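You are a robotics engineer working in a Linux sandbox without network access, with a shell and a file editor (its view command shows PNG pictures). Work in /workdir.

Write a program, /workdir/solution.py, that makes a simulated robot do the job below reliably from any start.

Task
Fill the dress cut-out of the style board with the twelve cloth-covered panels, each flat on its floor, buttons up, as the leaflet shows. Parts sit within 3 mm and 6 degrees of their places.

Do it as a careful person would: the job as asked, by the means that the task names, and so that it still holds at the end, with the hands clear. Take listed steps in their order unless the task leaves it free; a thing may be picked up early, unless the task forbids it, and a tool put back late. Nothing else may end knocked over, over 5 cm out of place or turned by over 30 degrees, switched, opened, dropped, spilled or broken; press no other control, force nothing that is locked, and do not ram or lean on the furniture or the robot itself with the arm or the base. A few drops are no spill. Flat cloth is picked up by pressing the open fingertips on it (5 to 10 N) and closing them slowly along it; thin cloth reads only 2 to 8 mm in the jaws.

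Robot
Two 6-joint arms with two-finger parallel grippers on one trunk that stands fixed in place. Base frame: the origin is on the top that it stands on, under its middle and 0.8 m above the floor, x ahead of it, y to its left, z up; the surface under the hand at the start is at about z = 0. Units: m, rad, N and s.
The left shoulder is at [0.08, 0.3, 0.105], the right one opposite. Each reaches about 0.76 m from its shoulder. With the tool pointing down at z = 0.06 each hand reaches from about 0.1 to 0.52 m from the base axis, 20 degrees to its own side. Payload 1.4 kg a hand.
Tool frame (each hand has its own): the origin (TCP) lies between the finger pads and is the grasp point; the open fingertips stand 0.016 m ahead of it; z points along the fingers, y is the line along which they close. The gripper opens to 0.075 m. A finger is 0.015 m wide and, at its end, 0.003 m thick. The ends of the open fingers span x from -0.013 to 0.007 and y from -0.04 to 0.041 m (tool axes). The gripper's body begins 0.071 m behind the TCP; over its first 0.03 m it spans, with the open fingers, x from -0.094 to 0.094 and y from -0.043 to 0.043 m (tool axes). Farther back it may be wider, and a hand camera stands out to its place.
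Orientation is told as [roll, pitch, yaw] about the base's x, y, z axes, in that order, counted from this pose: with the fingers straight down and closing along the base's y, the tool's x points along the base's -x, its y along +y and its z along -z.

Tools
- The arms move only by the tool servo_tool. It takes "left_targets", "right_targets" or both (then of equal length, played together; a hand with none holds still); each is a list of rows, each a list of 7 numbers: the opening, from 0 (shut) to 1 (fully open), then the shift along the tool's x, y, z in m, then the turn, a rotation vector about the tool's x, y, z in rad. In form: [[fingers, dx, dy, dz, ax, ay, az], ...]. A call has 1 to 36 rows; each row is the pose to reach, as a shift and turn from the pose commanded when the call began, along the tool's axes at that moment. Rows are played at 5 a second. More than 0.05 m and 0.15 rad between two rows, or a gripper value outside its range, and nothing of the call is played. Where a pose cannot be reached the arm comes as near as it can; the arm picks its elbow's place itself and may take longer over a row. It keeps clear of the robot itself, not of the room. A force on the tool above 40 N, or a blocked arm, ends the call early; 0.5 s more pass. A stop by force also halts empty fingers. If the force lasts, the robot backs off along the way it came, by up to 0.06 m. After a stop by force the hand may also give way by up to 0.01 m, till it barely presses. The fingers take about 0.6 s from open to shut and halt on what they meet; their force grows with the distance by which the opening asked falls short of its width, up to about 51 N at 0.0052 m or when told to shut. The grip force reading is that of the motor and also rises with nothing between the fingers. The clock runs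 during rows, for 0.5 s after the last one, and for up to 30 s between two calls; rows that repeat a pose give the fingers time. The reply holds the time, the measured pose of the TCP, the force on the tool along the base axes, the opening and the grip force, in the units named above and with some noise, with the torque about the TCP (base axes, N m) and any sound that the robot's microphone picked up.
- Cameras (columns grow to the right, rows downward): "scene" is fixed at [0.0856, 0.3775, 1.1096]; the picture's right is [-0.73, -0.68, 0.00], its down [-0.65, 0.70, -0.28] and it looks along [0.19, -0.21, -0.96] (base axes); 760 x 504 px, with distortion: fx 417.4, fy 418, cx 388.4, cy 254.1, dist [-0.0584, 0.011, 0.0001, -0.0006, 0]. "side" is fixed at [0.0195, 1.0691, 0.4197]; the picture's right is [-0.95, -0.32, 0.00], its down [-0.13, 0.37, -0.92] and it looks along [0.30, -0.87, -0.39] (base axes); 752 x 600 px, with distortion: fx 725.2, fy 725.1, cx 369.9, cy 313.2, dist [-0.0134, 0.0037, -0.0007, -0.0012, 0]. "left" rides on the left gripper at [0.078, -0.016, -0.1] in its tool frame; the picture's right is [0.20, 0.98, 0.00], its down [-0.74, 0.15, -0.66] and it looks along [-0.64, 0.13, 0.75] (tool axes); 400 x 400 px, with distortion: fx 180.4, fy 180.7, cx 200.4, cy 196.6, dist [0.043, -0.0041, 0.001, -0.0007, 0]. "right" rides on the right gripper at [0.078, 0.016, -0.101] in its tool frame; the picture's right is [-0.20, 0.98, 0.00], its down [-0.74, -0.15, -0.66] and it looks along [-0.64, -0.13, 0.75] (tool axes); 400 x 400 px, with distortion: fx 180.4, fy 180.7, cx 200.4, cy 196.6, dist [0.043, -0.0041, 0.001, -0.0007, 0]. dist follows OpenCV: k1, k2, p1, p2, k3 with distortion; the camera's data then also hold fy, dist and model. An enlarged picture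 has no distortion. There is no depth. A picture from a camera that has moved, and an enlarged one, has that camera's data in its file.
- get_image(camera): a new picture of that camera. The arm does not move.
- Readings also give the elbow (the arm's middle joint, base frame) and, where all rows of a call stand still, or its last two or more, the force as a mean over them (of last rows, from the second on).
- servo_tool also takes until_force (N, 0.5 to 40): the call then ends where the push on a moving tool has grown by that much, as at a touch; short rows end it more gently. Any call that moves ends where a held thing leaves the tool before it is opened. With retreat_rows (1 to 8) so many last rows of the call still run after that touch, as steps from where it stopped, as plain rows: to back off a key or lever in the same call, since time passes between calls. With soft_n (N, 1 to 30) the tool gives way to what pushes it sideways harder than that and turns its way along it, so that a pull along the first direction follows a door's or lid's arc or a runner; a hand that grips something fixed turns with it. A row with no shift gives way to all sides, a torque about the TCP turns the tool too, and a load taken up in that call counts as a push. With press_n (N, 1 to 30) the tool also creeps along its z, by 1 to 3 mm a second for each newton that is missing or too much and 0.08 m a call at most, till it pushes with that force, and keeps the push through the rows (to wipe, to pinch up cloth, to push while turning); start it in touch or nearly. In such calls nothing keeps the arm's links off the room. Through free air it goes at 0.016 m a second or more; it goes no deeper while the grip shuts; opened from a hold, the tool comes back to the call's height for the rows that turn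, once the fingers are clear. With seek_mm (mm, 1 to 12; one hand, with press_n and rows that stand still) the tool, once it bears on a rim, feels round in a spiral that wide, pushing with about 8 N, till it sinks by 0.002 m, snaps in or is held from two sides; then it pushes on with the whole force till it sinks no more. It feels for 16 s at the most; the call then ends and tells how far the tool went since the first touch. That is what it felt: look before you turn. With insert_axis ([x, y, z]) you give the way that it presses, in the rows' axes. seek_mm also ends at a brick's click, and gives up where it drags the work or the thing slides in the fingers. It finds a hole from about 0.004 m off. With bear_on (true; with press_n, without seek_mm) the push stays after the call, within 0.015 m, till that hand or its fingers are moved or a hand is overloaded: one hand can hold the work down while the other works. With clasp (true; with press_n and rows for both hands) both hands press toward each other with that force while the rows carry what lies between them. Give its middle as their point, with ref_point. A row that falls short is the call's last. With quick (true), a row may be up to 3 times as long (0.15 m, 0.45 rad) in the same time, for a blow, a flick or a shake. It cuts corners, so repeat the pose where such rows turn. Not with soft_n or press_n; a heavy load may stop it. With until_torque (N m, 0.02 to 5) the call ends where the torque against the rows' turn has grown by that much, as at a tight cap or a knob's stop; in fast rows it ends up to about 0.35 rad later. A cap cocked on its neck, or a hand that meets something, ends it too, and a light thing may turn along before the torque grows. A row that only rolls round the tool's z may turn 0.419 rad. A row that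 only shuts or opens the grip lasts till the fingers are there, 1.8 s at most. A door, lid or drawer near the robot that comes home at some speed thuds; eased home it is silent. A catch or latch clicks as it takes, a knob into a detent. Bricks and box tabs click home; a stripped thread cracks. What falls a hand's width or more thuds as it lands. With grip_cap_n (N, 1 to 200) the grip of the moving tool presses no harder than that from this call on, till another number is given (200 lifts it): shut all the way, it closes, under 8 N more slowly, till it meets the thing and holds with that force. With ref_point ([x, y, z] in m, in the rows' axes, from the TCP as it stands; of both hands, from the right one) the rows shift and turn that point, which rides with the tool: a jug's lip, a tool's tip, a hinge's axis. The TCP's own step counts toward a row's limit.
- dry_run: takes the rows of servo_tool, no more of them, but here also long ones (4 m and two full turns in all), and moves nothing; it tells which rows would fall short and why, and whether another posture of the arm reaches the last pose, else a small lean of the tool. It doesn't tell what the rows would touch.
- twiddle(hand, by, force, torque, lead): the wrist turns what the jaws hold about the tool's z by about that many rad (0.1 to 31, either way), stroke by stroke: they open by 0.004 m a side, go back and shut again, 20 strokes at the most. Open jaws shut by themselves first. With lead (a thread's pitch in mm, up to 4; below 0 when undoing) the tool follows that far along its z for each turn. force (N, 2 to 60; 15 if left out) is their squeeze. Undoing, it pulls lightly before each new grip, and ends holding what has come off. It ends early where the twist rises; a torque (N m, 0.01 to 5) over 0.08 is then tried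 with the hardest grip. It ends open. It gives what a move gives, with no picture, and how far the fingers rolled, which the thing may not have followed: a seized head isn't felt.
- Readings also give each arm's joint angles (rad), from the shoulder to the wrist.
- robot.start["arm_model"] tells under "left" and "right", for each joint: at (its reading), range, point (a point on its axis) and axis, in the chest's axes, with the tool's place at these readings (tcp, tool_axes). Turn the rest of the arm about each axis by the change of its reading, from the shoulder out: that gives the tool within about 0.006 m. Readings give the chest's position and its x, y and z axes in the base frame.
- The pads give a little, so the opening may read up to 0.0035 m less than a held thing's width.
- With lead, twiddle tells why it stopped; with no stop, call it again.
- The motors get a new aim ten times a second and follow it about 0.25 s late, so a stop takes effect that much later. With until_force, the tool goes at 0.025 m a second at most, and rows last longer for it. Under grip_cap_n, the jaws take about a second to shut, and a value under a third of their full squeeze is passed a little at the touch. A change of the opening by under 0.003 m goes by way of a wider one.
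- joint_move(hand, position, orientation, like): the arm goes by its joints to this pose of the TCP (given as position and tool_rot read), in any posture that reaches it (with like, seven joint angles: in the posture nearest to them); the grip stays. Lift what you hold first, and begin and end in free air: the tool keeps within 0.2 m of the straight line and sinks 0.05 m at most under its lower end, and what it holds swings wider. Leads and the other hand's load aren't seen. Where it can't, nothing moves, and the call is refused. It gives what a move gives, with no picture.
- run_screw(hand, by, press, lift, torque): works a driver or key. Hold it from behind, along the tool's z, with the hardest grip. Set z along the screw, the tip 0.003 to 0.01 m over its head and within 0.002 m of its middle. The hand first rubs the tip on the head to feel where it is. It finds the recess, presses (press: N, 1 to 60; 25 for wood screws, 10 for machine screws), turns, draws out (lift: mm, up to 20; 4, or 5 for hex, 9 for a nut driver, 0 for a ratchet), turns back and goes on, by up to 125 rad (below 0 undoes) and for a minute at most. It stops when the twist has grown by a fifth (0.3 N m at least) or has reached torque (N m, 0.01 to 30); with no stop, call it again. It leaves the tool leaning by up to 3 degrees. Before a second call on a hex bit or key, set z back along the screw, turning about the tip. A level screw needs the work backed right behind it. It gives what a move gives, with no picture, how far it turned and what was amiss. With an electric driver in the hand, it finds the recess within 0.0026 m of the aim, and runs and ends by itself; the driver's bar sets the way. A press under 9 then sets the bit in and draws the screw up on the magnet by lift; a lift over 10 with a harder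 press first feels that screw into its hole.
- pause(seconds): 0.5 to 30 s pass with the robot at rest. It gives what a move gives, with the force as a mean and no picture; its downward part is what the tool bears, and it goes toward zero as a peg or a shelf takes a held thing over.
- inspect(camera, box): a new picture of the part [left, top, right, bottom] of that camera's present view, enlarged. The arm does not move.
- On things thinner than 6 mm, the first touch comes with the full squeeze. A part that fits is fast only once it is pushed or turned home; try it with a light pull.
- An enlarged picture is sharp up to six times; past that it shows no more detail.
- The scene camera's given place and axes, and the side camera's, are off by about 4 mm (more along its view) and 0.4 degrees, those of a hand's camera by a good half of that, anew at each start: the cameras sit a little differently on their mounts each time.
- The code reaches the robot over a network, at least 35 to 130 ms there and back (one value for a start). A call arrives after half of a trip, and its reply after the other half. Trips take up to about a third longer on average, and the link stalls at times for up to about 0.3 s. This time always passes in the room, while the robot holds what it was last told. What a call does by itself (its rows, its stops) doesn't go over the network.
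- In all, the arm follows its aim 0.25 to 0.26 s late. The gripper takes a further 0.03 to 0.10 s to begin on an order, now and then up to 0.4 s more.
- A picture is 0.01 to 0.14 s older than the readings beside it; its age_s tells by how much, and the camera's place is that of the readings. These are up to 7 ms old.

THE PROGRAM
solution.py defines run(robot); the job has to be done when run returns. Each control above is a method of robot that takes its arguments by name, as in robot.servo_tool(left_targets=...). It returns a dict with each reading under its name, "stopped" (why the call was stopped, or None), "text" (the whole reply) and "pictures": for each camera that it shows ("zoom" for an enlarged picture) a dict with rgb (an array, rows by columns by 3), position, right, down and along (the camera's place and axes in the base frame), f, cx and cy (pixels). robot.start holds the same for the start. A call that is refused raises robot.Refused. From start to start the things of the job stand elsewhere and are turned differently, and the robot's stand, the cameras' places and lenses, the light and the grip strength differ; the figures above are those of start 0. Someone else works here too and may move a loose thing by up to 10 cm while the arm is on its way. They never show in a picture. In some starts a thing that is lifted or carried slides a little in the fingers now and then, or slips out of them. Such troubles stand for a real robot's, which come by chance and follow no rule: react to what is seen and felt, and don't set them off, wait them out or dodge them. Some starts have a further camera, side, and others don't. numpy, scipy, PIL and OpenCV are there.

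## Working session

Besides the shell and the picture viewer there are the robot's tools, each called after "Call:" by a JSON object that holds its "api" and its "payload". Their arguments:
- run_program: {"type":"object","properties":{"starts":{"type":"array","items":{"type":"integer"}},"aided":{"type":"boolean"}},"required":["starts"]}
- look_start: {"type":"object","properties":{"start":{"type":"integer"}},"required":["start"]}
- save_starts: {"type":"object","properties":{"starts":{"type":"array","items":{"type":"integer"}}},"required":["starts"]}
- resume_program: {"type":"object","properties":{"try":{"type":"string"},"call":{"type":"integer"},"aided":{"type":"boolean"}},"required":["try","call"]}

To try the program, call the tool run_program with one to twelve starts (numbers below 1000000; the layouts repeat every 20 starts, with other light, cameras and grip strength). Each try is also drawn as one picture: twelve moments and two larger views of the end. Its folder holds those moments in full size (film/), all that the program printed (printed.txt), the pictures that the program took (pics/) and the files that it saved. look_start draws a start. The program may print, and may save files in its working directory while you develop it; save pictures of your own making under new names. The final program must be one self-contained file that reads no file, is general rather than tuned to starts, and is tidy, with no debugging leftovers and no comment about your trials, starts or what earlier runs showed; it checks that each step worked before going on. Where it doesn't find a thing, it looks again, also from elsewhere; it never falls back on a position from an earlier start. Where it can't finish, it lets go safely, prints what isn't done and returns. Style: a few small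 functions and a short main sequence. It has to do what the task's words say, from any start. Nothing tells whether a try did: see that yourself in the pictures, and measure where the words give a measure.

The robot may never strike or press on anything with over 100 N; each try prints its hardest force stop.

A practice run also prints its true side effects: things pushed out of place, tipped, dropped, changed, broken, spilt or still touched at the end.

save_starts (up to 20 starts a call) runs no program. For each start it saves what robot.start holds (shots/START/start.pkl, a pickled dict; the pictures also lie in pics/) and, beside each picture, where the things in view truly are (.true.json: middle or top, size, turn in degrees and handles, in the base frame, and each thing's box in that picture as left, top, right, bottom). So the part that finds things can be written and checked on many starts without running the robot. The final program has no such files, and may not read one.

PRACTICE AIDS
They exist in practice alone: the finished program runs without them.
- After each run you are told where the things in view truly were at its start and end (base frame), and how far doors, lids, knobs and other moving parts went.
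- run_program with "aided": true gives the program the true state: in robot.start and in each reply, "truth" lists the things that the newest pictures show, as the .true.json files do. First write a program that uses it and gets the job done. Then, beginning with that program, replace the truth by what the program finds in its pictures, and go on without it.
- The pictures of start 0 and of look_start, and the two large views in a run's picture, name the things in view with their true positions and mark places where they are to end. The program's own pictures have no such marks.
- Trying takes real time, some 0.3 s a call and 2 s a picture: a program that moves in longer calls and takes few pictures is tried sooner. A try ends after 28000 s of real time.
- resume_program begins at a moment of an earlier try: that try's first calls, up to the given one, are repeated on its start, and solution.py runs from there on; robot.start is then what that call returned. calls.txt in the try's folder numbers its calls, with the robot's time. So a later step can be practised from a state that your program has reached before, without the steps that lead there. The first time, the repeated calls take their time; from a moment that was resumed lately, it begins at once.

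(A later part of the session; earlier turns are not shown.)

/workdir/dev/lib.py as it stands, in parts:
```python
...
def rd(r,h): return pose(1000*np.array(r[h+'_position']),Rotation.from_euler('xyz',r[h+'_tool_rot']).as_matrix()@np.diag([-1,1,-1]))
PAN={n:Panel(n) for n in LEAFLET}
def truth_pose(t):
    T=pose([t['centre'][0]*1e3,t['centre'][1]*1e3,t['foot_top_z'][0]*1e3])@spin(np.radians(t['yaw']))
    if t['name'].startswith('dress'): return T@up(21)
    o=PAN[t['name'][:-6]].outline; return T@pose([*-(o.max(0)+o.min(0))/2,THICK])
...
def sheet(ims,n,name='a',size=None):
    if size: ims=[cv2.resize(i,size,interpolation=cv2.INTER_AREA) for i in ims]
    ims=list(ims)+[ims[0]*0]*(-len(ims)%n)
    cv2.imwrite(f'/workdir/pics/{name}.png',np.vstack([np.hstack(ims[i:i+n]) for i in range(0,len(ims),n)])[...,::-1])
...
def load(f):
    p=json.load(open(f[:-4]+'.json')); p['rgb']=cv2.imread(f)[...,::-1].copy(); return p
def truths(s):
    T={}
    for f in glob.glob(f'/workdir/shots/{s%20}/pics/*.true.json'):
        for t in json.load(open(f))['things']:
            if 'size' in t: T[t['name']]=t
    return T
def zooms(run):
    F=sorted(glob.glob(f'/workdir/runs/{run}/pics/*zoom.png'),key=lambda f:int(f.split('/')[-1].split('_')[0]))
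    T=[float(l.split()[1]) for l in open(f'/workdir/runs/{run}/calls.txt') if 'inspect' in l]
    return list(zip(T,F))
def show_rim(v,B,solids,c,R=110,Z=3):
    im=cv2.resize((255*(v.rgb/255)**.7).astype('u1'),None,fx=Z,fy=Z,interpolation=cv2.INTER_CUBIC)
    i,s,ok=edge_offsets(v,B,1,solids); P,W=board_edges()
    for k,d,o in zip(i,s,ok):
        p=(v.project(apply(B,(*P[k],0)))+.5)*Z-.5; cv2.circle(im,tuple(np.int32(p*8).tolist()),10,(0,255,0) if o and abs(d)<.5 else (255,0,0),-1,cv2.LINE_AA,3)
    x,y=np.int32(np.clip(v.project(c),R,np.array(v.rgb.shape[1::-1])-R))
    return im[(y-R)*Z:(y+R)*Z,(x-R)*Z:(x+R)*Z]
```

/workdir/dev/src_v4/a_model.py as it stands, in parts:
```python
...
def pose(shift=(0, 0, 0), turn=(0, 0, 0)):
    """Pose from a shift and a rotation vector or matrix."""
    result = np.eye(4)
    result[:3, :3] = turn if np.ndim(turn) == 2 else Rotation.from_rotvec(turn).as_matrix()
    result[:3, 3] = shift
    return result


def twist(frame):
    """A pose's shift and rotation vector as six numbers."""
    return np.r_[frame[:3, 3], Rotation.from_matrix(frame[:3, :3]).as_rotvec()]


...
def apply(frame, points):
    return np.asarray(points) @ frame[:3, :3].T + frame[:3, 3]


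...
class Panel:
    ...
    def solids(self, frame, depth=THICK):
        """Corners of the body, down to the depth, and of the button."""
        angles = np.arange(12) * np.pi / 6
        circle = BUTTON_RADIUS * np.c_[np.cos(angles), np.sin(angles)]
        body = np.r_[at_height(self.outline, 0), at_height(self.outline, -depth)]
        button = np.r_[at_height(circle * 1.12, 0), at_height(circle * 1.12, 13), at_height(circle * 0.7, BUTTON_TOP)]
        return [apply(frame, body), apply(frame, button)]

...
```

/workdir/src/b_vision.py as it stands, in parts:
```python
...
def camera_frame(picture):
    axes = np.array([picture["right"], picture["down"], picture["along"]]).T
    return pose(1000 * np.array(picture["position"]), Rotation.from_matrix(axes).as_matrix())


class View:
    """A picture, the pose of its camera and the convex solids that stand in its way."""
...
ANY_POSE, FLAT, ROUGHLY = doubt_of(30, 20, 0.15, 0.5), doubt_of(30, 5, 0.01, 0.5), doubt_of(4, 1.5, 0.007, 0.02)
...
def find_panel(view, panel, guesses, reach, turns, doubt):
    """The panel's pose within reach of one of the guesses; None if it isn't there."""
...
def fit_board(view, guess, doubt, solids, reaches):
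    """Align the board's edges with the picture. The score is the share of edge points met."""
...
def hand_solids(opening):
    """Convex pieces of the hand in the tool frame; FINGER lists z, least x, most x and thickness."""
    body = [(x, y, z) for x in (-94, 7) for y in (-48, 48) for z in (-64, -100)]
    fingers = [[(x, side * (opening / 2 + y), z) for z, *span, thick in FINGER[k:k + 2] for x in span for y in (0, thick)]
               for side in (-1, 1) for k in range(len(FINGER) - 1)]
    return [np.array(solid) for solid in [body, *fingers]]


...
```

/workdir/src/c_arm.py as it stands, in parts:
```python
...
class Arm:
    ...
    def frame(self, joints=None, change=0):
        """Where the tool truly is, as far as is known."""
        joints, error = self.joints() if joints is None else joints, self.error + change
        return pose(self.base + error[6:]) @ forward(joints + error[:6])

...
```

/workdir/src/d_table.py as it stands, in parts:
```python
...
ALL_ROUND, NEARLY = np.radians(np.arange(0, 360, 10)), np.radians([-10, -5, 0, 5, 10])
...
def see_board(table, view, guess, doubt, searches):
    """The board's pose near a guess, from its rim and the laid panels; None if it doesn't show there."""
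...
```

```bash
cd /workdir; cat > dev/t29.py <<'E'
from lib import *
import lib
lib.log=lambda *a:None
f=next(f for t,f in zooms('026_start17') if t>683); v=View(load(f))
B=truth_pose(truths(17)['dress style board']); pn=PAN['green sleeve']
fr=find_panel(v,pn,[B@pn.seat],50,NEARLY,ANY_POSE); B=fr@inv(pose((.9,1,0))@pn.seat)
for n,p in PAN.items(): p.laid=None if n in('green sleeve','purple waistband','red gore') else p.seat
class T:
    laid=lambda:[p for p in PAN.values() if p.laid is not None]
    covers=lambda b:[s for p in T.laid() for s in p.solids(b@p.laid,1)]
st=pickle.load(open('/workdir/shots/17/start.pkl','rb')); mount=inv(rd(st,'left'))@camera_frame(st['pictures']['left'])
v.blockers=pn.solids(B@pn.seat,1)+[apply(v.frame@inv(mount),s) for s in hand_solids(25)]
B=see_board(T,v,B,ROUGHLY,[(2,1,1)]); rng=np.random.default_rng(0)
for k in range(12):
    g=B@pose(rng.normal(0,1.3,3)*(1,1,.5),rng.normal(0,.002,3))
    print(twist(inv(B)@g)[:3],*[f'{twist(inv(B)@F.frame)[:3]} {F.score:.2f}' for F in (fit_board(v,g,ROUGHLY,T.covers,r) for r in ((6,4,2,1,1),(3,2,1,1)))])
sheet([show_rim(v,B,T.covers(B),(B@pn.seat)[:3,3],199,2)],1)
E
python3 dev/t29.py
```

```text
[ 0.16 -0.17  0.42] [-2.56  4.65  1.23] 0.83 [-0.17 -0.34  0.02] 0.92
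[ 1.7   1.23 -0.46] [-2.03  4.93  0.85] 0.80 [ 0.55 -0.41 -0.46] 0.92
[-3.02 -0.28 -0.81] [-2.39  4.74  1.05] 0.81 [-3.97 -0.49 -1.02] 0.30
[ 0.54  1.36 -0.08] [-2.31  4.78  0.94] 0.80 [ 0.15 -0.38 -0.23] 0.91
[ 1.17  0.12 -0.48] [-2.1   4.89  0.87] 0.80 [ 0.4  -0.42 -0.34] 0.91
[-1.31 -0.27 -0.1 ] [-2.58  4.64  1.12] 0.81 [-0.26 -0.34  0.08] 0.91
[-0.85 -0.17  0.51] [-2.67  4.57  1.17] 0.82 [-0.23 -0.37  0.06] 0.91
[1.75 1.02 0.17] [-2.32  4.81  0.92] 0.79 [-0.22 -0.17  0.07] 0.91
[2.34 1.71 0.23] [-2.21  4.86  0.98] 0.80 [ 0.05 -0.27 -0.08] 0.92
[-1.67  0.51  0.28] [-2.64  4.6   1.18] 0.83 [-2.64  4.6   1.18] 0.83
[-0.57 -1.52  1.13] [-3.    4.39  1.4 ] 0.82 [-0.84 -0.29  0.53] 0.92
[2.06 1.72 0.41] [-2.24  4.85  1.06] 0.82 [-0.16 -0.28  0.15] 0.91
```

View /workdir/pics/a.png

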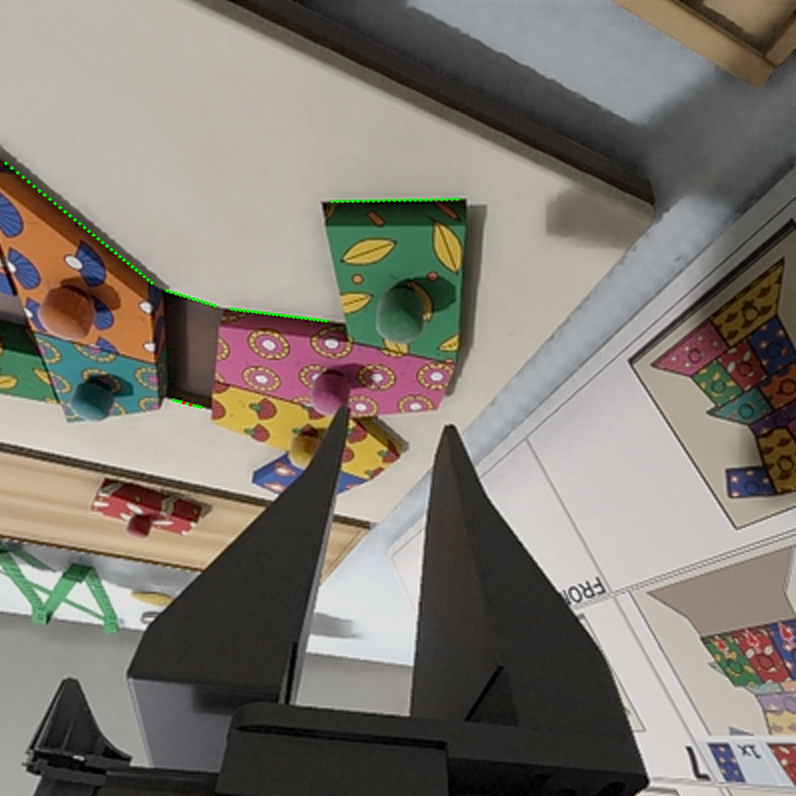

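```bash
cd /workdir; wc src/*.py; cat dev/mk.sh; cat dev/ed.py; cat src/a_model.py src/b_vision.py
```

```text
  190  1058  7771 src/a_model.py
  271  1851 13976 src/b_vision.py
  121   795  6569 src/c_arm.py
  206  1303 10122 src/d_table.py
   88   710  4896 src/e_plan.py
  263  1456 11186 src/f_job.py
 1139  7173 54520 total
#!/bin/sh
cd /workdir; cat "$@" > solution.py; python3 -c "import ast;ast.parse(open('solution.py').read())"
def sub(f,a,b,n=1):
    s=open(f).read(); assert s.count(a)>=1,(f,a); open(f,'w').write(s.replace(a,b) if n==0 else s.replace(a,b,n))
def swap(f,first,next_,new):
    s=open(f).read(); i=s.index(first); j=s.index(next_,i+1) if next_ else len(s); open(f,'w').write(s[:i]+new+s[j:])
A,B,C,D,E,F=('/workdir/src/'+n+'.py' for n in 'a_model b_vision c_arm d_table e_plan f_job'.split())
"""Fill the dress cut-out of the style board with its twelve panels, in the leaflet's order.

Lengths are in mm and poses are 4 x 4 matrices. A panel's frame lies on its top face under the
button; the board's frame lies in the middle of its top face, with y toward the neckline.
"""
from collections import namedtuple
from contextlib import suppress
from functools import lru_cache

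import cv2
import numpy as np
from numpy.linalg import inv, norm
from scipy.ndimage import gaussian_filter1d, map_coordinates
from scipy.optimize import linprog
from scipy.spatial.transform import Rotation

# ---------------------------------------------------------------- poses

def pose(shift=(0, 0, 0), turn=(0, 0, 0)):
    """Pose from a shift and a rotation vector or matrix."""
    result = np.eye(4)
    result[:3, :3] = turn if np.ndim(turn) == 2 else Rotation.from_rotvec(turn).as_matrix()
    result[:3, 3] = shift
    return result


def twist(frame):
    """A pose's shift and rotation vector as six numbers."""
    return np.r_[frame[:3, 3], Rotation.from_matrix(frame[:3, :3]).as_rotvec()]


def apart(first, second, weights):
    return norm(twist(inv(first) @ second) * weights)


def apply(frame, points):
    return np.asarray(points) @ frame[:3, :3].T + frame[:3, 3]


def up(height):
    return pose((0, 0, height))


def spin(angle):
    return pose(turn=(0, 0, angle))


def heading(frame):
    return np.arctan2(frame[1, 0], frame[0, 0])


def slope(frame):
    return np.arccos(np.clip(frame[2, 2], -1, 1))


def levelled(frame, height):
    return pose((*frame[:2, 3], height)) @ spin(heading(frame))


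def at_height(points, height):
    return np.c_[points, np.full(len(points), height)]


def mirrored(outline):
    return [(-x, y) for x, y in reversed(outline)]


def normals(outline):
    """Outward normals of an anticlockwise polygon's sides."""
    sides = np.roll(outline, -1, 0) - outline
    return sides[:, ::-1] * (1, -1) / norm(sides, axis=1, keepdims=True)


def gap(first, second):
    """The distance between two convex polygons across a side; below 0 where they overlap."""
    return max(((b[:, None] - a) * normals(a)).sum(2).min(0).max() for a, b in ((first, second), (second, first)))


class Setback(Exception):
    """A step didn't work."""


# ---------------------------------------------------------------- the dress

BOARD_TOP, CUT_DEPTH, THICK, BUTTON_RADIUS, BUTTON_TOP = 21.0, 7.0, 15.0, 8.0, 15.0
HALF_DRESS = [(96, -139), (60, -87), (52, -21), (68, -21), (34, 24), (34, 46), (46, 91),
              (88, 71), (105, 109), (52, 133), (22, 139)]
DRESS = np.array(HALF_DRESS + [(0, 106)] + mirrored(HALF_DRESS), float)
CARD = np.array([(120, -160), (120, 160), (-120, 160), (-120, -160)], float)
WALL_PLAY, PANEL_PLAY = 0.2, 0.5    # the cut-out is this much larger, a panel this much smaller

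BODICE = [(0, 46), (34, 46), (46, 91), (52, 133), (22, 139), (0, 106)]
SLEEVE = [(46, 91), (88, 71), (105, 109), (52, 133)]
PEPLUM = [(0, -21), (68, -21), (34, 24), (0, 24)]
GORE = [(21, -87), (60, -87), (52, -21), (16, -21)]
FLOUNCE = [(0, -139), (96, -139), (60, -87), (0, -87)]
LEAFLET = {
    "pink bodice": mirrored(BODICE), "yellow bodice": BODICE,
    "green sleeve": mirrored(SLEEVE), "blue sleeve": SLEEVE,
    "purple waistband": [(-34, 24), (34, 24), (34, 46), (-34, 46)],
    "orange peplum": mirrored(PEPLUM), "teal peplum": PEPLUM,
    "blue gore": mirrored(GORE), "green gore": GORE,
    "red gore": [(-21, -87), (21, -87), (16, -21), (-16, -21)],
    "yellow flounce": mirrored(FLOUNCE), "pink flounce": FLOUNCE,
}

REPEAT = 21.25    # the prints repeat on one staggered lattice over the whole dress
DYES = dict(pink=(228, 90, 146), yellow=(228, 186, 35), green=(40, 135, 75), blue=(40, 72, 170),
            purple=(95, 45, 135), orange=(228, 108, 35), teal=(25, 135, 135), red=(195, 40, 45),
            white=(238, 235, 220), ink=(50, 40, 40))


def rings(x, y, lean):
    """A motif is a list of signed distances, one for each dye, drawn over one another."""
    r = np.hypot(x, y)
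    return [r - 7.5, r - 5.25, r - 2.7]


def fan(x, y, lean):
    r, angle = np.hypot(x, y), abs(np.arctan2(x, y))
    return [np.maximum(r - 8.95, r * (angle - np.radians(a))) for a in (70, 50, 30, 10)] + [r - 2.55]


def leaf(x, y, lean):
    along, across = (x + lean * y) / np.sqrt(2), abs(y - lean * x) / np.sqrt(2)
    blade = (across - 3.85 * (1 - (along / 9.3) ** 2)) / np.hypot(1, 0.089 * along)
    return [np.maximum(blade, -across - 0.1), np.hypot(abs(x) - REPEAT / 2, y) - 1.6]


def diamond(x, y, lean):
    d = 0.781 * abs(x) + 0.625 * abs(y)
    return [d - 5.08, d - 2.65]


PRINTS = dict(pink=(rings, "yellow pink white"), teal=(rings, "yellow teal pink"),
              yellow=(fan, "red red red red green"), orange=(fan, "blue blue blue blue white"),
              green=(leaf, "yellow orange"), red=(leaf, "white yellow"),
              blue=(diamond, "orange white"), purple=(diamond, "yellow white"))


def cloth(colour, x, y, step):
    """The printed cloth of a ground colour at the dress coordinates x, y."""
    motif, dyes = PRINTS[colour]
    row = np.round((y - 1) / REPEAT)
    shapes = motif((x + (row + 1) * REPEAT / 2) % REPEAT - REPEAT / 2, y - 1 - row * REPEAT, row % 2 * 2 - 1)
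    image = np.zeros((*x.shape, 3)) + DYES[colour]
    for shape, dye in zip(shapes, dyes.split()):
        for distance, paint in ((shape, dye), (abs(shape) - 0.3, "ink")):
            image += np.clip(0.5 - distance / step, 0, 1)[..., None] * (DYES[paint] - image)
    return np.float32(image)


class Panel:
    def __init__(self, name):
        self.name, self.colour = name, name.split()[0]
        moments = cv2.moments(np.float32(LEAFLET[name]))
        middle = np.array([moments["m10"], moments["m01"]]) / moments["m00"]
        self.outline = LEAFLET[name] - middle
        self.seat = pose((*middle, THICK - CUT_DEPTH))    # its place, in the board's frame
        self.laid = None     # where it was last seen in the cut-out, in the board's frame
        self.loose = None    # where it was last seen elsewhere, in the base frame
        self.attempts = 0

    @lru_cache(maxsize=None)
    def face(self, step):
        """The top face on a grid: points, colours and which points lie clear of the edge."""
        (x0, y0), (nx, ny) = self.outline.min(0), np.int32(np.ptp(self.outline, axis=0) / step)
        fine = round(step / 0.25)
        x, y = np.meshgrid(x0 + 0.25 * np.arange(nx * fine), y0 + 0.25 * np.arange(ny * fine))
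        image = cloth(self.colour, x + self.seat[0, 3], y + self.seat[1, 3], 0.25)
        points, image = (cv2.resize(a, (nx, ny), interpolation=cv2.INTER_AREA) for a in (np.dstack([x, y]), image))
        outside = ((points[:, :, None] - self.outline) * normals(self.outline)).sum(3).max(2)
        return points, image, outside < -1.8

    def corners(self, frame):
        """Where the corners of the underside lie, seen from above."""
        return apply(frame, at_height(self.outline, -THICK))[:, :2]

    def solids(self, frame, depth=THICK):
        """Corners of the body, down to the depth, and of the button."""
        angles = np.arange(12) * np.pi / 6
        circle = BUTTON_RADIUS * np.c_[np.cos(angles), np.sin(angles)]
        body = np.r_[at_height(self.outline, 0), at_height(self.outline, -depth)]
        button = np.r_[at_height(circle * 1.12, 0), at_height(circle * 1.12, 13), at_height(circle * 0.7, BUTTON_TOP)]
        return [apply(frame, body), apply(frame, button)]

    def sits(self, frame):
        """Whether the panel, at this pose in the board's frame, lies on the floor at its place."""
        miss = twist(inv(self.seat) @ frame)
        return norm(miss[:2]) < 3 and abs(miss[5]) < np.radians(6) and miss[2] < 2.5 and slope(frame) < 0.06

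# ---------------------------------------------------------------- seeing

def camera_frame(picture):
    axes = np.array([picture["right"], picture["down"], picture["along"]]).T
    return pose(1000 * np.array(picture["position"]), Rotation.from_matrix(axes).as_matrix())


class View:
    """A picture, the pose of its camera and the convex solids that stand in its way."""

    def __init__(self, picture, frame=None, blockers=()):
        self.picture, self.rgb = picture, np.float32(picture["rgb"])
        self.lens = np.array([[picture["f"], 0, picture["cx"]], [0, picture["f"], picture["cy"]], [0, 0, 1]])
        self.frame = camera_frame(picture) if frame is None else frame
        self.blockers = list(blockers)

    def eye(self, frame):
        return (inv(frame) @ self.frame)[:3, 3]

    def project(self, points):
        rays = apply(inv(self.frame), points) @ self.lens.T
        return rays[..., :2] / np.maximum(rays[..., 2:], 1)

    def clear(self, solids=(), margin=3):
        """1 for each pixel that no solid covers."""
        mask = np.ones(self.rgb.shape[:2], np.float32)
        for solid in [*self.blockers, *solids]:
            cv2.fillConvexPoly(mask, cv2.convexHull(np.int32(self.project(solid) * 8)), 0, shift=3)
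        return cv2.erode(mask, np.ones((2 * margin + 1,) * 2), borderValue=0)

    def flatten(self, image, frame, corner, shape, step):
        """The image as it lies on a grid in the frame's xy plane."""
        pixels = step * self.lens[0, 0] / norm(self.eye(frame))
        if pixels > 1.3:
            image = cv2.GaussianBlur(image, (0, 0), 0.4 * np.sqrt(pixels ** 2 - 1))
        grid = np.array([[step, 0, corner[0]], [0, step, corner[1]], [0, 0, 1]])
        warp = self.lens @ (inv(self.frame) @ frame)[:3, [0, 1, 3]] @ grid
        return cv2.warpPerspective(image, warp, (int(shape[1]), int(shape[0])),
                                   flags=cv2.WARP_INVERSE_MAP | cv2.INTER_LINEAR)


def blur(image, sigma):
    return cv2.GaussianBlur(image, (0, 0), sigma)


def hue(rgb):
    """Two colour coordinates that shadows leave alone; grey is 0."""
    return np.float32(rgb @ [[1, 0.5], [-1, 0.5], [0, -1]] / (rgb.sum(-1, keepdims=True) + 15))


def detail(rgb, mask, sigma):
    """The band-passed logarithm of the masked image, with brightness played down."""
    weight = np.float32(np.dstack([mask] * 3))
    level = np.log(blur(rgb * weight, sigma) / (blur(weight, sigma) + 1e-6) + 0.12 * rgb[mask].mean())
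    level -= 0.6 * level.mean(2, keepdims=True)
    level -= blur(level * weight, 4 * sigma) / (blur(weight, 4 * sigma) + 1e-6)
    return level / (level[mask].std() + 1e-6)


def best_match(image, template, mask=None):
    """Highest correlation of the template in the image, and the column and row of its corner."""
    scores = cv2.matchTemplate(image, template, cv2.TM_CCOEFF_NORMED, mask=mask)
    scores[~(abs(scores) <= 1)] = 0
    _, score, _, place = cv2.minMaxLoc(scores)
    return score, np.array(place)


Fit = namedtuple("Fit", "frame doubt score")


def doubt_of(across, height, tilt, turn):
    """A pose's covariance from its standard deviations."""
    return np.diag(np.square([across, across, height, tilt, tilt, turn]))


ANY_POSE, FLAT, ROUGHLY = doubt_of(30, 20, 0.15, 0.5), doubt_of(30, 5, 0.01, 0.5), doubt_of(4, 1.5, 0.007, 0.02)


def pose_step(view, frame, points, gradients, errors, guess, doubt):
    """One Gauss-Newton step from errors, in standard deviations, at points of the frame's xy plane."""
    eye, (x, y), (gx, gy) = view.eye(frame), points.T, gradients.T
    gz = (gx * (x - eye[0]) + gy * (y - eye[1])) / eye[2]
    jacobian = np.c_[gx, gy, gz, gz * y, -gz * x, gy * x - gx * y]
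    remaining = inv(jacobian.T @ jacobian + inv(doubt))
    step = remaining @ (jacobian.T @ errors + inv(doubt) @ twist(inv(frame) @ guess))
    return frame @ pose(step[:3], step[3:]), remaining


def visible_face(view, panel, frame, step):
    points, _, inner = panel.face(step)
    clear = view.clear(panel.solids(frame)[1:])
    return inner & (view.flatten(clear, frame, points[0, 0], inner.shape, step) > 0.9)


def fit_panel(view, panel, guess, doubt):
    """Align the panel's print with the picture. The score is the correlation reached."""
    frame = guess
    for step in (2, 1, 0.5):
        points, model, _ = panel.face(step)
        for _ in range(8):
            mask = visible_face(view, panel, frame, step)
            if mask.sum() * step ** 2 < 150 or view.eye(frame)[2] < 5:
                return Fit(guess, doubt, 0)
            wanted = detail(model, mask, np.hypot(1.6, 0.25 / step))
            seen = detail(view.flatten(view.rgb, frame, points[0, 0], mask.shape, step), mask, 1.6)
            score = float(np.mean(wanted[mask] * seen[mask]))
            slopes = np.stack(np.gradient((wanted + seen) / 2, step, axis=(1, 0)), -1)[mask]
            errors = (wanted - seen)[mask]
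            power = np.square(errors).mean(1, keepdims=True)
            weight, last = 1 / (1 + power / (3 * power.mean())) / (12 * errors.std()), frame
            frame, remaining = pose_step(view, frame, np.repeat(points[mask], 3, 0),
                                         (slopes * weight[..., None]).reshape(-1, 2),
                                         (errors * weight).ravel(), guess, doubt)
            if norm(twist(inv(last) @ frame) * (1, 1, 0.3, 10, 10, 30)) < 0.08 * step:
                break
    return Fit(frame, remaining, score)


def match_panel(view, panel, guesses, reach, turns, step=2):
    """Slide the panel's colours round each guess at each of the turns. Gives the best fits, best first."""
    points, model, inner = panel.face(step)
    clear, pad, found = view.clear(margin=1)[..., None], round(reach / step), []
    colours = hue(view.rgb) * clear + hue(model)[inner].mean(0) * (1 - clear)
    for frame in (guess @ spin(turn) for guess in guesses for turn in turns):
        eye = view.eye(frame)
        mask = inner & (norm(points + 8 * eye[:2] / eye[2], axis=2) > BUTTON_RADIUS + 1)
        area = view.flatten(colours, frame, points[0, 0] - pad * step, np.add(mask.shape, 2 * pad), step)
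        score, place = best_match(blur(area, 0.6), blur(hue(model), 0.7), np.float32(mask))
        found.append((score, frame @ pose((*(place - pad) * step, 0))))
    return [frame for _, frame in sorted(found, key=lambda item: -item[0])]


def patches(view, panel, frame, reach, step=4):
    """The places round the frame that stand out in the panel's mean colour, the clearest first."""
    _, model, inner = panel.face(2)
    likeness = np.exp(-norm(hue(view.rgb) - hue(model[inner].mean(0)), axis=2) ** 2 / 0.015) * view.clear()
    likeness = view.flatten(likeness, frame, (-reach, -reach), [2 * reach / step] * 2, step)
    share = blur(likeness, 3) - blur(likeness, 9)
    peaks = np.argwhere((share == cv2.dilate(share, np.ones((15, 15)))) & (share > 0.01))
    return [frame @ pose((*(peak[::-1] * step - reach), 0)) for peak in sorted(peaks, key=lambda p: -share[tuple(p)])]


def distinct(frames, count, weights):
    """The first so many poses that differ from each other by more than 10 weighted mm."""
    kept = []
    for frame in frames:
        if len(kept) < count and all(apart(other, frame, weights) > 10 for other in kept):
            kept.append(frame)
    return kept


def agreement(view, panel, frame):
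    """How well the colours agree with the print all over the face and end at its outline, from 0 to 1."""
    points, model, inner = panel.face(1)
    mask = visible_face(view, panel, frame, 1)
    if mask.sum() < 0.25 * inner.sum():
        return 0
    wanted = hue(blur(model, 0.8))[mask]
    seen = hue(blur(view.flatten(view.rgb, frame, points[0, 0], mask.shape, 1), 0.6))[mask]
    if norm(np.median(seen - wanted, axis=0)) > 0.2:
        return 0
    around = view.clear(panel.solids(frame), 1) > view.clear(panel.solids(frame), 6)
    spill = np.sum(norm(hue(view.rgb[around]) - np.median(seen, 0), axis=1) < 0.12) / (around.sum() + 1)
    wanted, seen = wanted - wanted.mean(0), seen - seen.mean(0)
    return float((wanted * seen).sum() / (norm(wanted) * norm(seen) + 1e-6)) * (1 - min(spill, 0.15))


def find_panel(view, panel, guesses, reach, turns, doubt):
    """The panel's pose within reach of one of the guesses; None if it isn't there."""
    best, least = None, 0.66
    for frame in distinct(match_panel(view, panel, guesses, reach, turns), 4, (1, 1, 1, 30, 30, 30)):
        frame, _, score = fit_panel(view, panel, frame, doubt)
        score *= agreement(view, panel, frame)
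        if score > least:
            best, least = frame, score
    log('   find', panel.name, least)
    return best


@lru_cache(maxsize=None)
def board_edges():
    """Points along the rim of the cut-out, and the ways from dark to light there."""
    spots = [(a + t * (b - a) / norm(b - a) + WALL_PLAY * normal, normal)
             for a, b, normal in zip(DRESS, np.roll(DRESS, -1, 0), normals(DRESS))
             for t in np.arange(2.5, norm(b - a) - 2.5, 1.5)]
    return np.array(spots).swapaxes(0, 1)


def edge_offsets(view, frame, reach, solids):
    """For each visible edge point: its index, how far off the picture shows it, and if it shows at all."""
    points, ways = board_edges()
    offsets = np.linspace(-reach - 1, reach + 1, 61)
    probes = (points[:, None] + offsets[:, None] * ways[:, None]).reshape(-1, 2)
    pixels = view.project(apply(frame, at_height(probes, 0))).T[::-1].reshape(2, len(points), -1)
    index = np.flatnonzero(map_coordinates(view.clear(solids, 4), pixels[:, :, 30], order=1) > 0.99)
    profiles = map_coordinates(view.rgb.min(2), pixels[:, index], order=1, mode="nearest")
    spacing = offsets[1] - offsets[0]
    rise = gaussian_filter1d(profiles, max(0.35 / spacing, 1), axis=1, order=1)
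    peak = rise[:, 1:-1].argmax(1) + 1
    before, at, after = (rise[np.arange(len(peak)), peak + k] for k in (-1, 0, 1))
    shift = offsets[peak] + spacing * np.clip((after - before) / (4 * at - 2 * before - 2 * after + 1e-9), -1, 1)
    return index, shift, (at / spacing > 0.08 * profiles.max(1)) & (abs(shift) < reach)


def fit_board(view, guess, doubt, solids, reaches):
    """Align the board's edges with the picture. The score is the share of edge points met."""
    (points, ways), frame = board_edges(), guess
    for reach in reaches:
        index, shift, shows = edge_offsets(view, frame, reach, solids(frame))
        if shows.sum() < 12:
            return Fit(guess, doubt, 0)
        spots, way = points[index][shows], ways[index][shows]
        rays = apply(frame, at_height(spots + shift[shows, None] * way, 0))
        for spread in reach * np.array([1, 0.5, 0.3, 0.2, 0.2]):
            eye, ends = view.eye(frame), apply(inv(frame), rays)
            hits = eye[:2] + (ends[:, :2] - eye[:2]) * eye[2] / (eye[2] - ends[:, 2:])
            errors = ((hits - spots) * way).sum(1)
            weight = 1 / (1 + (errors / spread) ** 2) / (0.6 * reach)
            frame, remaining = pose_step(view, frame, spots, way * weight[:, None], errors * weight, guess, doubt)
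    return Fit(frame, remaining, np.sum(abs(errors) < 0.5) / (len(index) + 8))


def match_board(view, guess, reach, turns, step=3):
    """Slide the board's light top and dark cut-out round the guess at each of the turns."""
    corner, pad, found = CARD.min(0) - 4 * step, round(reach / step), []
    model = np.zeros(np.int32(-2 * corner[::-1] / step), np.float32)
    for outline, level in ((CARD * 1.04, -0.5), (CARD, 1), (DRESS, -1)):
        cv2.fillPoly(model, [np.int32((outline - corner) / step * 8)], level, shift=3)
    model -= blur(model, 5)
    layers = np.dstack([np.log(view.rgb.min(2) + 10), view.clear()])
    for turn in turns:
        frame = guess @ spin(turn)
        light, clear = cv2.split(view.flatten(layers, frame, corner - pad * step, np.add(model.shape, 2 * pad), step))
        clear = np.float32(clear > 0.95)
        light = np.clip(light - blur(light * clear, 5) / (blur(clear, 5) + 1e-6), -0.3, 0.3) * clear
        _, score, _, place = cv2.minMaxLoc(cv2.matchTemplate(light, model, cv2.TM_CCORR))
        found.append((score, frame @ pose((*(np.array(place) - pad) * step, 0))))
    return max(found, key=lambda item: item[0])[1]


FINGER = [(16, -4, 5.5, 2.6), (14.5, -7, 7, 3), (-10, -28, 7, 6.5), (-52, -75, 7, 21), (-71, -94, 7, 24)]


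def hand_solids(opening):
    """Convex pieces of the hand in the tool frame; FINGER lists z, least x, most x and thickness."""
    body = [(x, y, z) for x in (-94, 7) for y in (-48, 48) for z in (-64, -100)]
    fingers = [[(x, side * (opening / 2 + y), z) for z, *span, thick in FINGER[k:k + 2] for x in span for y in (0, thick)]
               for side in (-1, 1) for k in range(len(FINGER) - 1)]
    return [np.array(solid) for solid in [body, *fingers]]


def mount_from_fingers(pictures, mount, opening):
    """The hand camera's true pose in the tool frame, from where the two fingertips stay dark in all pictures."""
    view = View(pictures[0], mount, hand_solids(opening))
    seen = np.log(np.float32([picture["rgb"] for picture in pictures]).max((0, 3)) + 10)
    seen, drawn = (np.pad(image, 60, mode="edge") for image in (seen, blur(view.clear(margin=0), 1)))
    across, sums, scores = 0, 0, []
    for side in (-1, 1):
        tip = np.array([6.5, side * (opening / 2 + 1.5), 13])
        pixel = view.project(tip)
        x, y = np.int32(pixel) + 60
        score, place = best_match(seen[y - 50:y + 54, x - 50:x + 50], drawn[y - 16:y + 20, x - 16:x + 16])
        ray = mount[:3, :3] @ inv(view.lens) @ (*(pixel + place - 34), 1)
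        off_ray = np.eye(3) - np.outer(ray, ray) / (ray @ ray)
        across, sums = across + off_ray, sums + off_ray @ tip
        scores.append(score)
    place = np.linalg.solve(across, sums)
    log('mount', place - mount[:3, 3], scores)
    return pose(place, mount[:3, :3]) if min(scores) > 0.75 and norm(place - mount[:3, 3]) < 9 else mount
```

```bash
cd /workdir; cat src/c_arm.py src/d_table.py
```

```text
# ---------------------------------------------------------------- the arms

DOWN = pose(turn=(0, np.pi, 0))
SHOULDER, LINKS, FORE_BEND, TOOL = 20.0, np.array([264.1, 252.3, 74.0]), 0.2403, (43.9, 0, 166.4)
LIMITS = np.array([(-2.2, 2.2), (-1.53, 2.05), (0.55, 3.05), (-1.53, 1.53), (-1.53, 1.53), (-2.05, 2.05)])
DEAD_BAND = np.array([2.5, 3, 2.7, 8, 1, 8]) / 1000
UNLEARNT = np.zeros(9), np.diag(np.square([0.01, 0.015, 0.02, 0.06, 0.06, 0.06, 20, 20, 10]))
FULL_OPENING, EASE = 75, (0.4, 0.15, 0.05, 0.015, 0)
WIDE, MEDIUM, CLOSE = (0, 0, 400, 400), (55, 15, 345, 305), (100, 80, 300, 280)


def forward(joints):
    """The tool's pose, from the arm's base."""
    angles = np.cumsum(joints[1:4]) - (0, FORE_BEND, 0)
    wrist = pose((SHOULDER + LINKS @ np.sin(angles), 0, LINKS @ np.cos(angles)),
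                 Rotation.from_euler("YXZ", [angles[2], *joints[4:]]).as_matrix())
    return spin(joints[0]) @ wrist @ pose(TOOL)


def backward(frames):
    """The joint angles for one or many tool poses. Out of reach, the elbow's lies beyond its limit."""
    x, y, z, _ = (frames @ (*np.negative(TOOL), 1)).T
    swing = np.arctan2(y, x)
    ahead, left, upward = (frames[..., row, :].T for row in range(3))
    ahead, aside = np.cos(swing) * ahead + np.sin(swing) * left, np.cos(swing) * left - np.sin(swing) * ahead
    pitch = np.pi - np.arctan2(ahead[2], -upward[2])
    out, high = np.hypot(x, y) - SHOULDER - LINKS[2] * np.sin(pitch), z - LINKS[2] * np.cos(pitch)
    bend = np.arccos(np.clip((out ** 2 + high ** 2 - LINKS[:2] @ LINKS[:2]) / (2 * LINKS[0] * LINKS[1]), -1, 1))
    lean = np.arctan2(out, high) - np.arctan2(LINKS[1] * np.sin(bend), LINKS[0] + LINKS[1] * np.cos(bend))
    return np.array([swing, lean, bend + FORE_BEND, pitch - lean - bend - FORE_BEND,
                     np.arcsin(-aside[2]), np.arctan2(aside[0], aside[1])]).T


def slack(joints):
    return np.minimum(joints - LIMITS[:, 0], LIMITS[:, 1] - joints)


class Arm:
    """One arm. It learns by how much its joints and its base are off from what the motors tell."""

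    def __init__(self, robot, hand):
        self.robot, self.hand, self.reply = robot, hand, robot.start
        self.base = 1000 * np.add(robot.start["arm_model"][hand]["point"][0][:2] + [0], robot.start["chest position"])
        self.error, self.spread = UNLEARNT
        self.mount = inv(self.frame()) @ camera_frame(robot.start["pictures"][hand])
        self.opening, self.lead, self.calibrated = FULL_OPENING, np.zeros(6), False
        self.taken = self.held = None    # the pose of a panel in the fingers: at the grasp, and as last seen

    def reading(self, name):
        return np.array(self.reply[f"{self.hand}_{name}"])

    def joints(self):
        axes = Rotation.from_euler("xyz", self.reading("tool_rot")).as_matrix()
        return backward(pose(1000 * self.reading("position") - self.base, axes) @ DOWN)

    def frame(self, joints=None, change=0):
        """Where the tool truly is, as far as is known."""
        joints, error = self.joints() if joints is None else joints, self.error + change
        return pose(self.base + error[6:]) @ forward(joints + error[:6])

    def joints_for(self, frame):
        return backward(pose(-self.base - self.error[6:]) @ frame) - self.error[:6]

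    def stance(self, swing, out, height, roll=0):
        """A pose that is easy to take: so far out in this direction, with the fingers down and a little ahead."""
        tool = spin(swing) @ pose((out, 0, height - self.base[2]), (0, -(out / 830) ** 2, 0)) @ DOWN
        return self.frame(backward(tool) + (0, 0, 0, 0, 0, roll))

    def learn(self, seen, known):
        """Kalman update from a thing that the hand's camera shows at one pose and that lies at another."""
        frame = self.frame()
        miss = twist(inv(frame) @ known @ inv(seen) @ frame)
        slopes = np.array([twist(inv(frame) @ self.frame(change=step)) for step in 1e-4 * np.eye(9)]).T / 1e-4
        gain = self.spread @ slopes.T @ inv(slopes @ self.spread @ slopes.T + np.diag([6] * 3 + [1e-4] * 3))
        self.error, self.spread = self.error + gain @ miss, self.spread - gain @ slopes @ self.spread

    def play(self, postures, **options):
        """Go through the joint angles, five a second, leading each joint by what its friction holds back."""
        for first in range(0, len(postures), 36):
            last = self.joints()
            here, rows = inv(forward(last + self.lead)), []
            for posture in postures[first:first + 36]:
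                self.lead, last = np.clip(self.lead + 5 * (posture - last), -DEAD_BAND, DEAD_BAND), posture
                step = twist(here @ forward(posture + self.lead)) / (1000, 1000, 1000, 1, 1, 1)
                rows.append([self.opening / FULL_OPENING, *step.tolist()])
            try:
                self.reply = self.robot.servo_tool(**{f"{self.hand}_targets": rows}, **options)
            except self.robot.Refused as refusal:
                raise Setback(f"a move was refused: {refusal}")
            log('      call', len(rows), list(options), [l for l in self.reply['text'].split('\n') if not l.startswith(('left', 'right', 'chest'))], self.reading("force"), 'dq', 1000 * (self.joints() - last), 'q', last)
            if self.reply["stopped"]:
                raise Setback(f"the {self.hand} arm stopped: {self.reply['stopped']}")

    def move(self, *frames, speed, **options):
        """Take the tool through the poses in steps of at most so many mm, and ease it to rest."""
        steps = [self.joints()]
        for posture in map(self.joints_for, frames):
            change = abs(posture - steps[-1])
            count = int(max(change @ (650, 550, 450, 250, 200, 50) / speed, change.sum() / 0.14)) + 1
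            steps += list(np.linspace(steps[-1], posture, count + 1)[1:])
        if slack(steps[-1]).min() < -0.13:
            raise Setback(f"the {self.hand} arm doesn't reach there")
        self.play(steps[1:-1] + [steps[-1] + rest * (steps[-2] - steps[-1]) for rest in EASE], **options)

    def grip(self, opening):
        self.opening = opening
        self.play([self.joints()] * 2)

    def width(self):
        return 1000 * float(self.reading("grip_width"))

    def holds(self):
        return 8 < self.width() < 22

    def picture(self, box):
        return self.robot.inspect(camera=self.hand, box=list(box))["pictures"]["zoom"]

    def look(self, box=WIDE):
        frame = self.frame()
        return View(self.picture(box), frame @ self.mount, [apply(frame, solid) for solid in hand_solids(self.width())])

# ---------------------------------------------------------------- finding things

LOOSE_TOP = THICK + 4.5    # between a panel on the table and one on a tray
PLAY = doubt_of(0.8, 0.2, 0.004, 0.012)    # of a panel in the cut-out
NEAR_BY = [(6, 4, 2, 1, 1)]    # how far off an edge is sought, round by round
FROM_AFAR = [first + NEAR_BY[0] for first in ((), (12, 8), (20, 16, 12, 12, 8), (24, 20, 16, 16, 12, 8))]
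ALL_ROUND, NEARLY = np.radians(np.arange(0, 360, 10)), np.radians([-10, -5, 0, 5, 10])
TIPS = [pose(turn=(tilt * np.cos(a), tilt * np.sin(a), 0))
        for tilt, every in ((0, 36), (0.27, 9), (0.5, 5)) for a in ALL_ROUND[::every]]
TILES = [pose((x, y, LOOSE_TOP)) for x in (200, 600) for y in (-280, 120, 520)]
MIDDLE = pose((400, 120, 0))    # of the space that the arms reach
CRUISE, NEAREST = 92, 240    # the hand's least height on its way, and how near to its base it dodges
PARKED, SWEEPS = dict(left=1.85, right=-0.4), dict(left=(1.2, 0.6, 0.2, -0.4, -1.0), right=(-0.2, 0.25, 0.7, 1.15))
BEHIND = pose((0, 185, -BOARD_TOP))    # the leaflet's foot, from the board as it lay at first


class SceneCamera:
    def __init__(self, robot):
        self.robot, self.first = robot, View(robot.start["pictures"]["scene"])

    def look(self, box=None):
        box = box or [0, 0, *self.first.rgb.shape[1::-1]]
        return View(self.robot.inspect(camera="scene", box=box)["pictures"]["zoom"])


def close_up(camera, overview, frame, radius):
    """The camera's enlarged view of a place in its overview."""
    size, depth = np.subtract(overview.rgb.shape[1::-1], 2), (inv(overview.frame) @ frame)[2, 3]
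    half = min(radius * overview.lens[0, 0] / max(depth, 1), size.min() / 2)
    middle = np.clip(overview.project(frame[:3, 3]), half, size - half)
    return camera.look(np.int32(np.r_[middle - half, middle + half]).tolist())


def board_anywhere(view):
    return match_board(view, MIDDLE @ up(BOARD_TOP), 390, np.radians(np.arange(0, 360, 3)))


def board_near(view, guess):
    return match_board(view, guess, 120, np.radians(np.arange(-30, 31, 3)))


class Table:
    """The robot's arms and cameras, and where things were last seen."""

    def __init__(self, robot):
        self.scene, self.arms = SceneCamera(robot), [Arm(robot, hand) for hand in ("right", "left")]
        self.panels = [Panel(name) for name in LEAFLET]
        self.board, self.board_found = board_anywhere(self.scene.first), False
        self.leaflet, self.sweeps = self.board @ BEHIND, 0

    def laid(self):
        return [panel for panel in self.panels if panel.laid is not None]

    def covers(self, board):
        """The solids of the laid panels, as far as they hide the rim of the cut-out."""
        return [solid for panel in self.laid() for solid in panel.solids(board @ panel.laid, 1)]


def travel(table, arm, goal):
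    """Take the hand over the things on the table and round the front of the leaflet."""
    start, way = arm.frame(), []
    first, last = arm.joints(), arm.joints_for(goal)
    for share in np.linspace(0, 1, 2 + int(norm((goal - start)[:3, 3]) / 30))[1:-1]:
        frame = arm.frame(first + share * (last - first))
        frame[2, 3] = max(CRUISE, start[2, 3] + share * (goal - start)[2, 3])
        while (np.all(abs((inv(table.leaflet) @ frame)[:2, 3] - (0, 130)) < (290, 200))
               and norm(frame[:2, 3] - arm.base[:2]) > NEAREST):
            frame[:2, 3] += 0.02 * (arm.base[:2] - frame[:2, 3])
        way.append(frame)
    arm.move(*way, goal, speed=48)


def park(table, but=None):
    """Take the arms off to their sides."""
    for arm in table.arms:
        goal = arm.stance(PARKED[arm.hand], 270, 120)
        if arm is not but and norm((goal - arm.frame())[:3, 3]) > 50:
            travel(table, arm, goal)


def viewpoints(table):
    """Cameras to search with: the fixed one, then each hand's as it goes over its side of the table."""
    park(table)
    yield table.scene
    table.sweeps += 1
    for out, height, order in ((390, 165, 1), (230, 125, -1)) if table.sweeps < 6 else ():
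        for arm in table.arms[::order]:
            park(table, but=arm)
            arm.opening = FULL_OPENING
            for swing in SWEEPS[arm.hand][::order]:
                travel(table, arm, arm.stance(swing, out, height))
                yield arm


def with_panel(view, board, panel):
    """The board's fit, made better by the print of a panel in it, and that panel's pose if it shows there."""
    steps = [pose(*step.reshape(2, 3)) for step in 1e-4 * np.eye(6)]
    lever = np.array([twist(inv(panel.laid) @ step @ panel.laid) for step in steps]).T / 1e-4
    guess, doubt = board.frame @ panel.laid, lever @ board.doubt @ lever.T + PLAY
    fit = fit_panel(view, panel, guess, doubt)
    miss, gain = twist(inv(guess) @ fit.frame), board.doubt @ lever.T @ inv(doubt)
    score = fit.score * agreement(view, panel, fit.frame)
    if fit.score: log('     mark', panel.name, fit.score, score, miss * DEG, float(miss @ inv(doubt) @ miss))
    if fit.score < 0.8 or miss @ inv(doubt) @ miss > 40:
        return board, None
    frame = board.frame @ pose(*(gain @ miss).reshape(2, 3))
    return Fit(frame, board.doubt + gain @ (fit.doubt - doubt) @ gain.T, max(board.score, score)), fit.frame


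def see_board(table, view, guess, doubt, searches):
    """The board's pose near a guess, from its rim and the laid panels; None if it doesn't show there."""
    fits = [fit_board(view, guess, doubt, table.covers, reaches) for reaches in searches]
    board, shown = max(fits, key=lambda fit: fit.score), {}
    log('     rim', board.score, twist(inv(guess) @ board.frame) * DEG)
    if board.score < 0.45:
        board = Fit(guess, doubt, 0)
    for panel in sorted(table.laid(), key=lambda p: norm(view.eye(guess @ p.laid))):
        board, shown[panel] = with_panel(view, board, panel)
    for panel, frame in shown.items():
        if frame is not None and panel.sits(inv(board.frame) @ frame):
            panel.laid = levelled(inv(board.frame) @ frame, panel.seat[2, 3])
    table.fit = board  # log
    return board.frame if board.score > 0.45 else None


def find_board(table):
    """Look for the board where it was, then all over the table, from one viewpoint after another."""
    for camera in viewpoints(table):
        overview = camera.look()
        for guess in (table.board, board_anywhere(overview)):
            frame = see_board(table, close_up(camera, overview, guess, 190), guess, ANY_POSE, FROM_AFAR)
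            if frame is not None:
                log('board scene', camera is table.scene, table.fit.score, twist(frame) * DEG)
                table.board, table.board_found = levelled(frame, BOARD_TOP), True
                table.leaflet = board_near(table.scene.first, table.board) @ BEHIND
                return
    raise Setback("the board can't be found")


def grounded(table, view, frame):
    """A panel's pose, taken along the line of sight to its likely height: from afar that can't be told."""
    tipped = slope(frame) > 0.15
    on_board = np.all(abs((inv(table.board) @ frame)[:2, 3]) < CARD[1])
    height, ray = LOOSE_TOP + 16 * on_board + 8 * tipped, (frame - view.frame)[:3, 3]
    frame = pose(ray * (height - frame[2, 3]) / ray[2]) @ frame
    return frame if tipped else levelled(frame, height)


def find_loose(table, camera, overview, panel):
    """Look for a panel all over the table: level where its print shows, else tipped where its colour does."""
    by_print = distinct(match_panel(overview, panel, TILES, 280, ALL_ROUND, 3), 4, (0.3, 0.3, 0, 0, 0, 0))
    by_colour = patches(overview, panel, MIDDLE @ up(LOOSE_TOP), 680)[:6]
    for guesses in [[place] for place in by_print] + [[place @ tip for tip in TIPS] for place in by_colour]:
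        found = find_panel(close_up(camera, overview, guesses[0], 100), panel, guesses, 36, ALL_ROUND, ANY_POSE)
        if found is not None:
            log('loose', panel.name, len(guesses), twist(found) * DEG, slope(found) * 57.3)
            return grounded(table, overview, found)
    return None


def find_panels(table, wanted):
    """Look for the panels whose place isn't known, till the wanted one shows."""
    for camera in viewpoints(table):
        overview = camera.look()
        for panel in table.panels:
            if panel.laid is None and panel.loose is None:
                panel.loose = find_loose(table, camera, overview, panel)
        if wanted.loose is not None:
            return
    raise Setback("it can't be found")


def board_from_hand(table, view, doubt=ROUGHLY, searches=NEAR_BY):
    """The board's pose in a hand camera's view, even if it has been moved."""
    board = see_board(table, view, table.board, doubt, searches)
    if board is None:
        board = see_board(table, view, board_near(view, table.board), FLAT + doubt, FROM_AFAR)
    table.board_found = board is not None
    if board is None:
        raise Setback("the board doesn't show")
    return board


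def calibrate(table, arm):
    """Learn the camera's place from the fingertips, and the arm's error from the board as two cameras see it."""
    park(table, but=arm)
    arm.grip(FULL_OPENING)
    arm.error, arm.spread = UNLEARNT
    board, fingers, looks = table.board, [arm.picture(CLOSE)], 0
    for x, y, roll in ((0, -60, 0), (50, 10, -0.6), (-50, 10, 0.6), (0, -100, 0.3), (60, -30, 0)):
        way = apply(board, (x, y, 0))[:2] - arm.base[:2]
        travel(table, arm, arm.stance(np.arctan2(way[1], way[0]), np.clip(norm(way) - 20, 280, 480), 135, roll))
        fingers.append(arm.picture(CLOSE))
        with suppress(Setback):
            seen = board_from_hand(table, arm.look(), ANY_POSE, FROM_AFAR)
            log('calib', twist(inv(board) @ seen) * DEG)
            arm.learn(seen, board)
            log('error', arm.error * ([57.3] * 6 + [1] * 3))
            looks += 1
        if looks == 3:
            break
    find_board(table)
    if apart(board, table.board, (1, 1, 0, 0, 0, 200)) > 10:
        raise Setback("the board has been moved")
    arm.mount, arm.calibrated = mount_from_fingers(fingers, arm.mount, arm.width()), True
```

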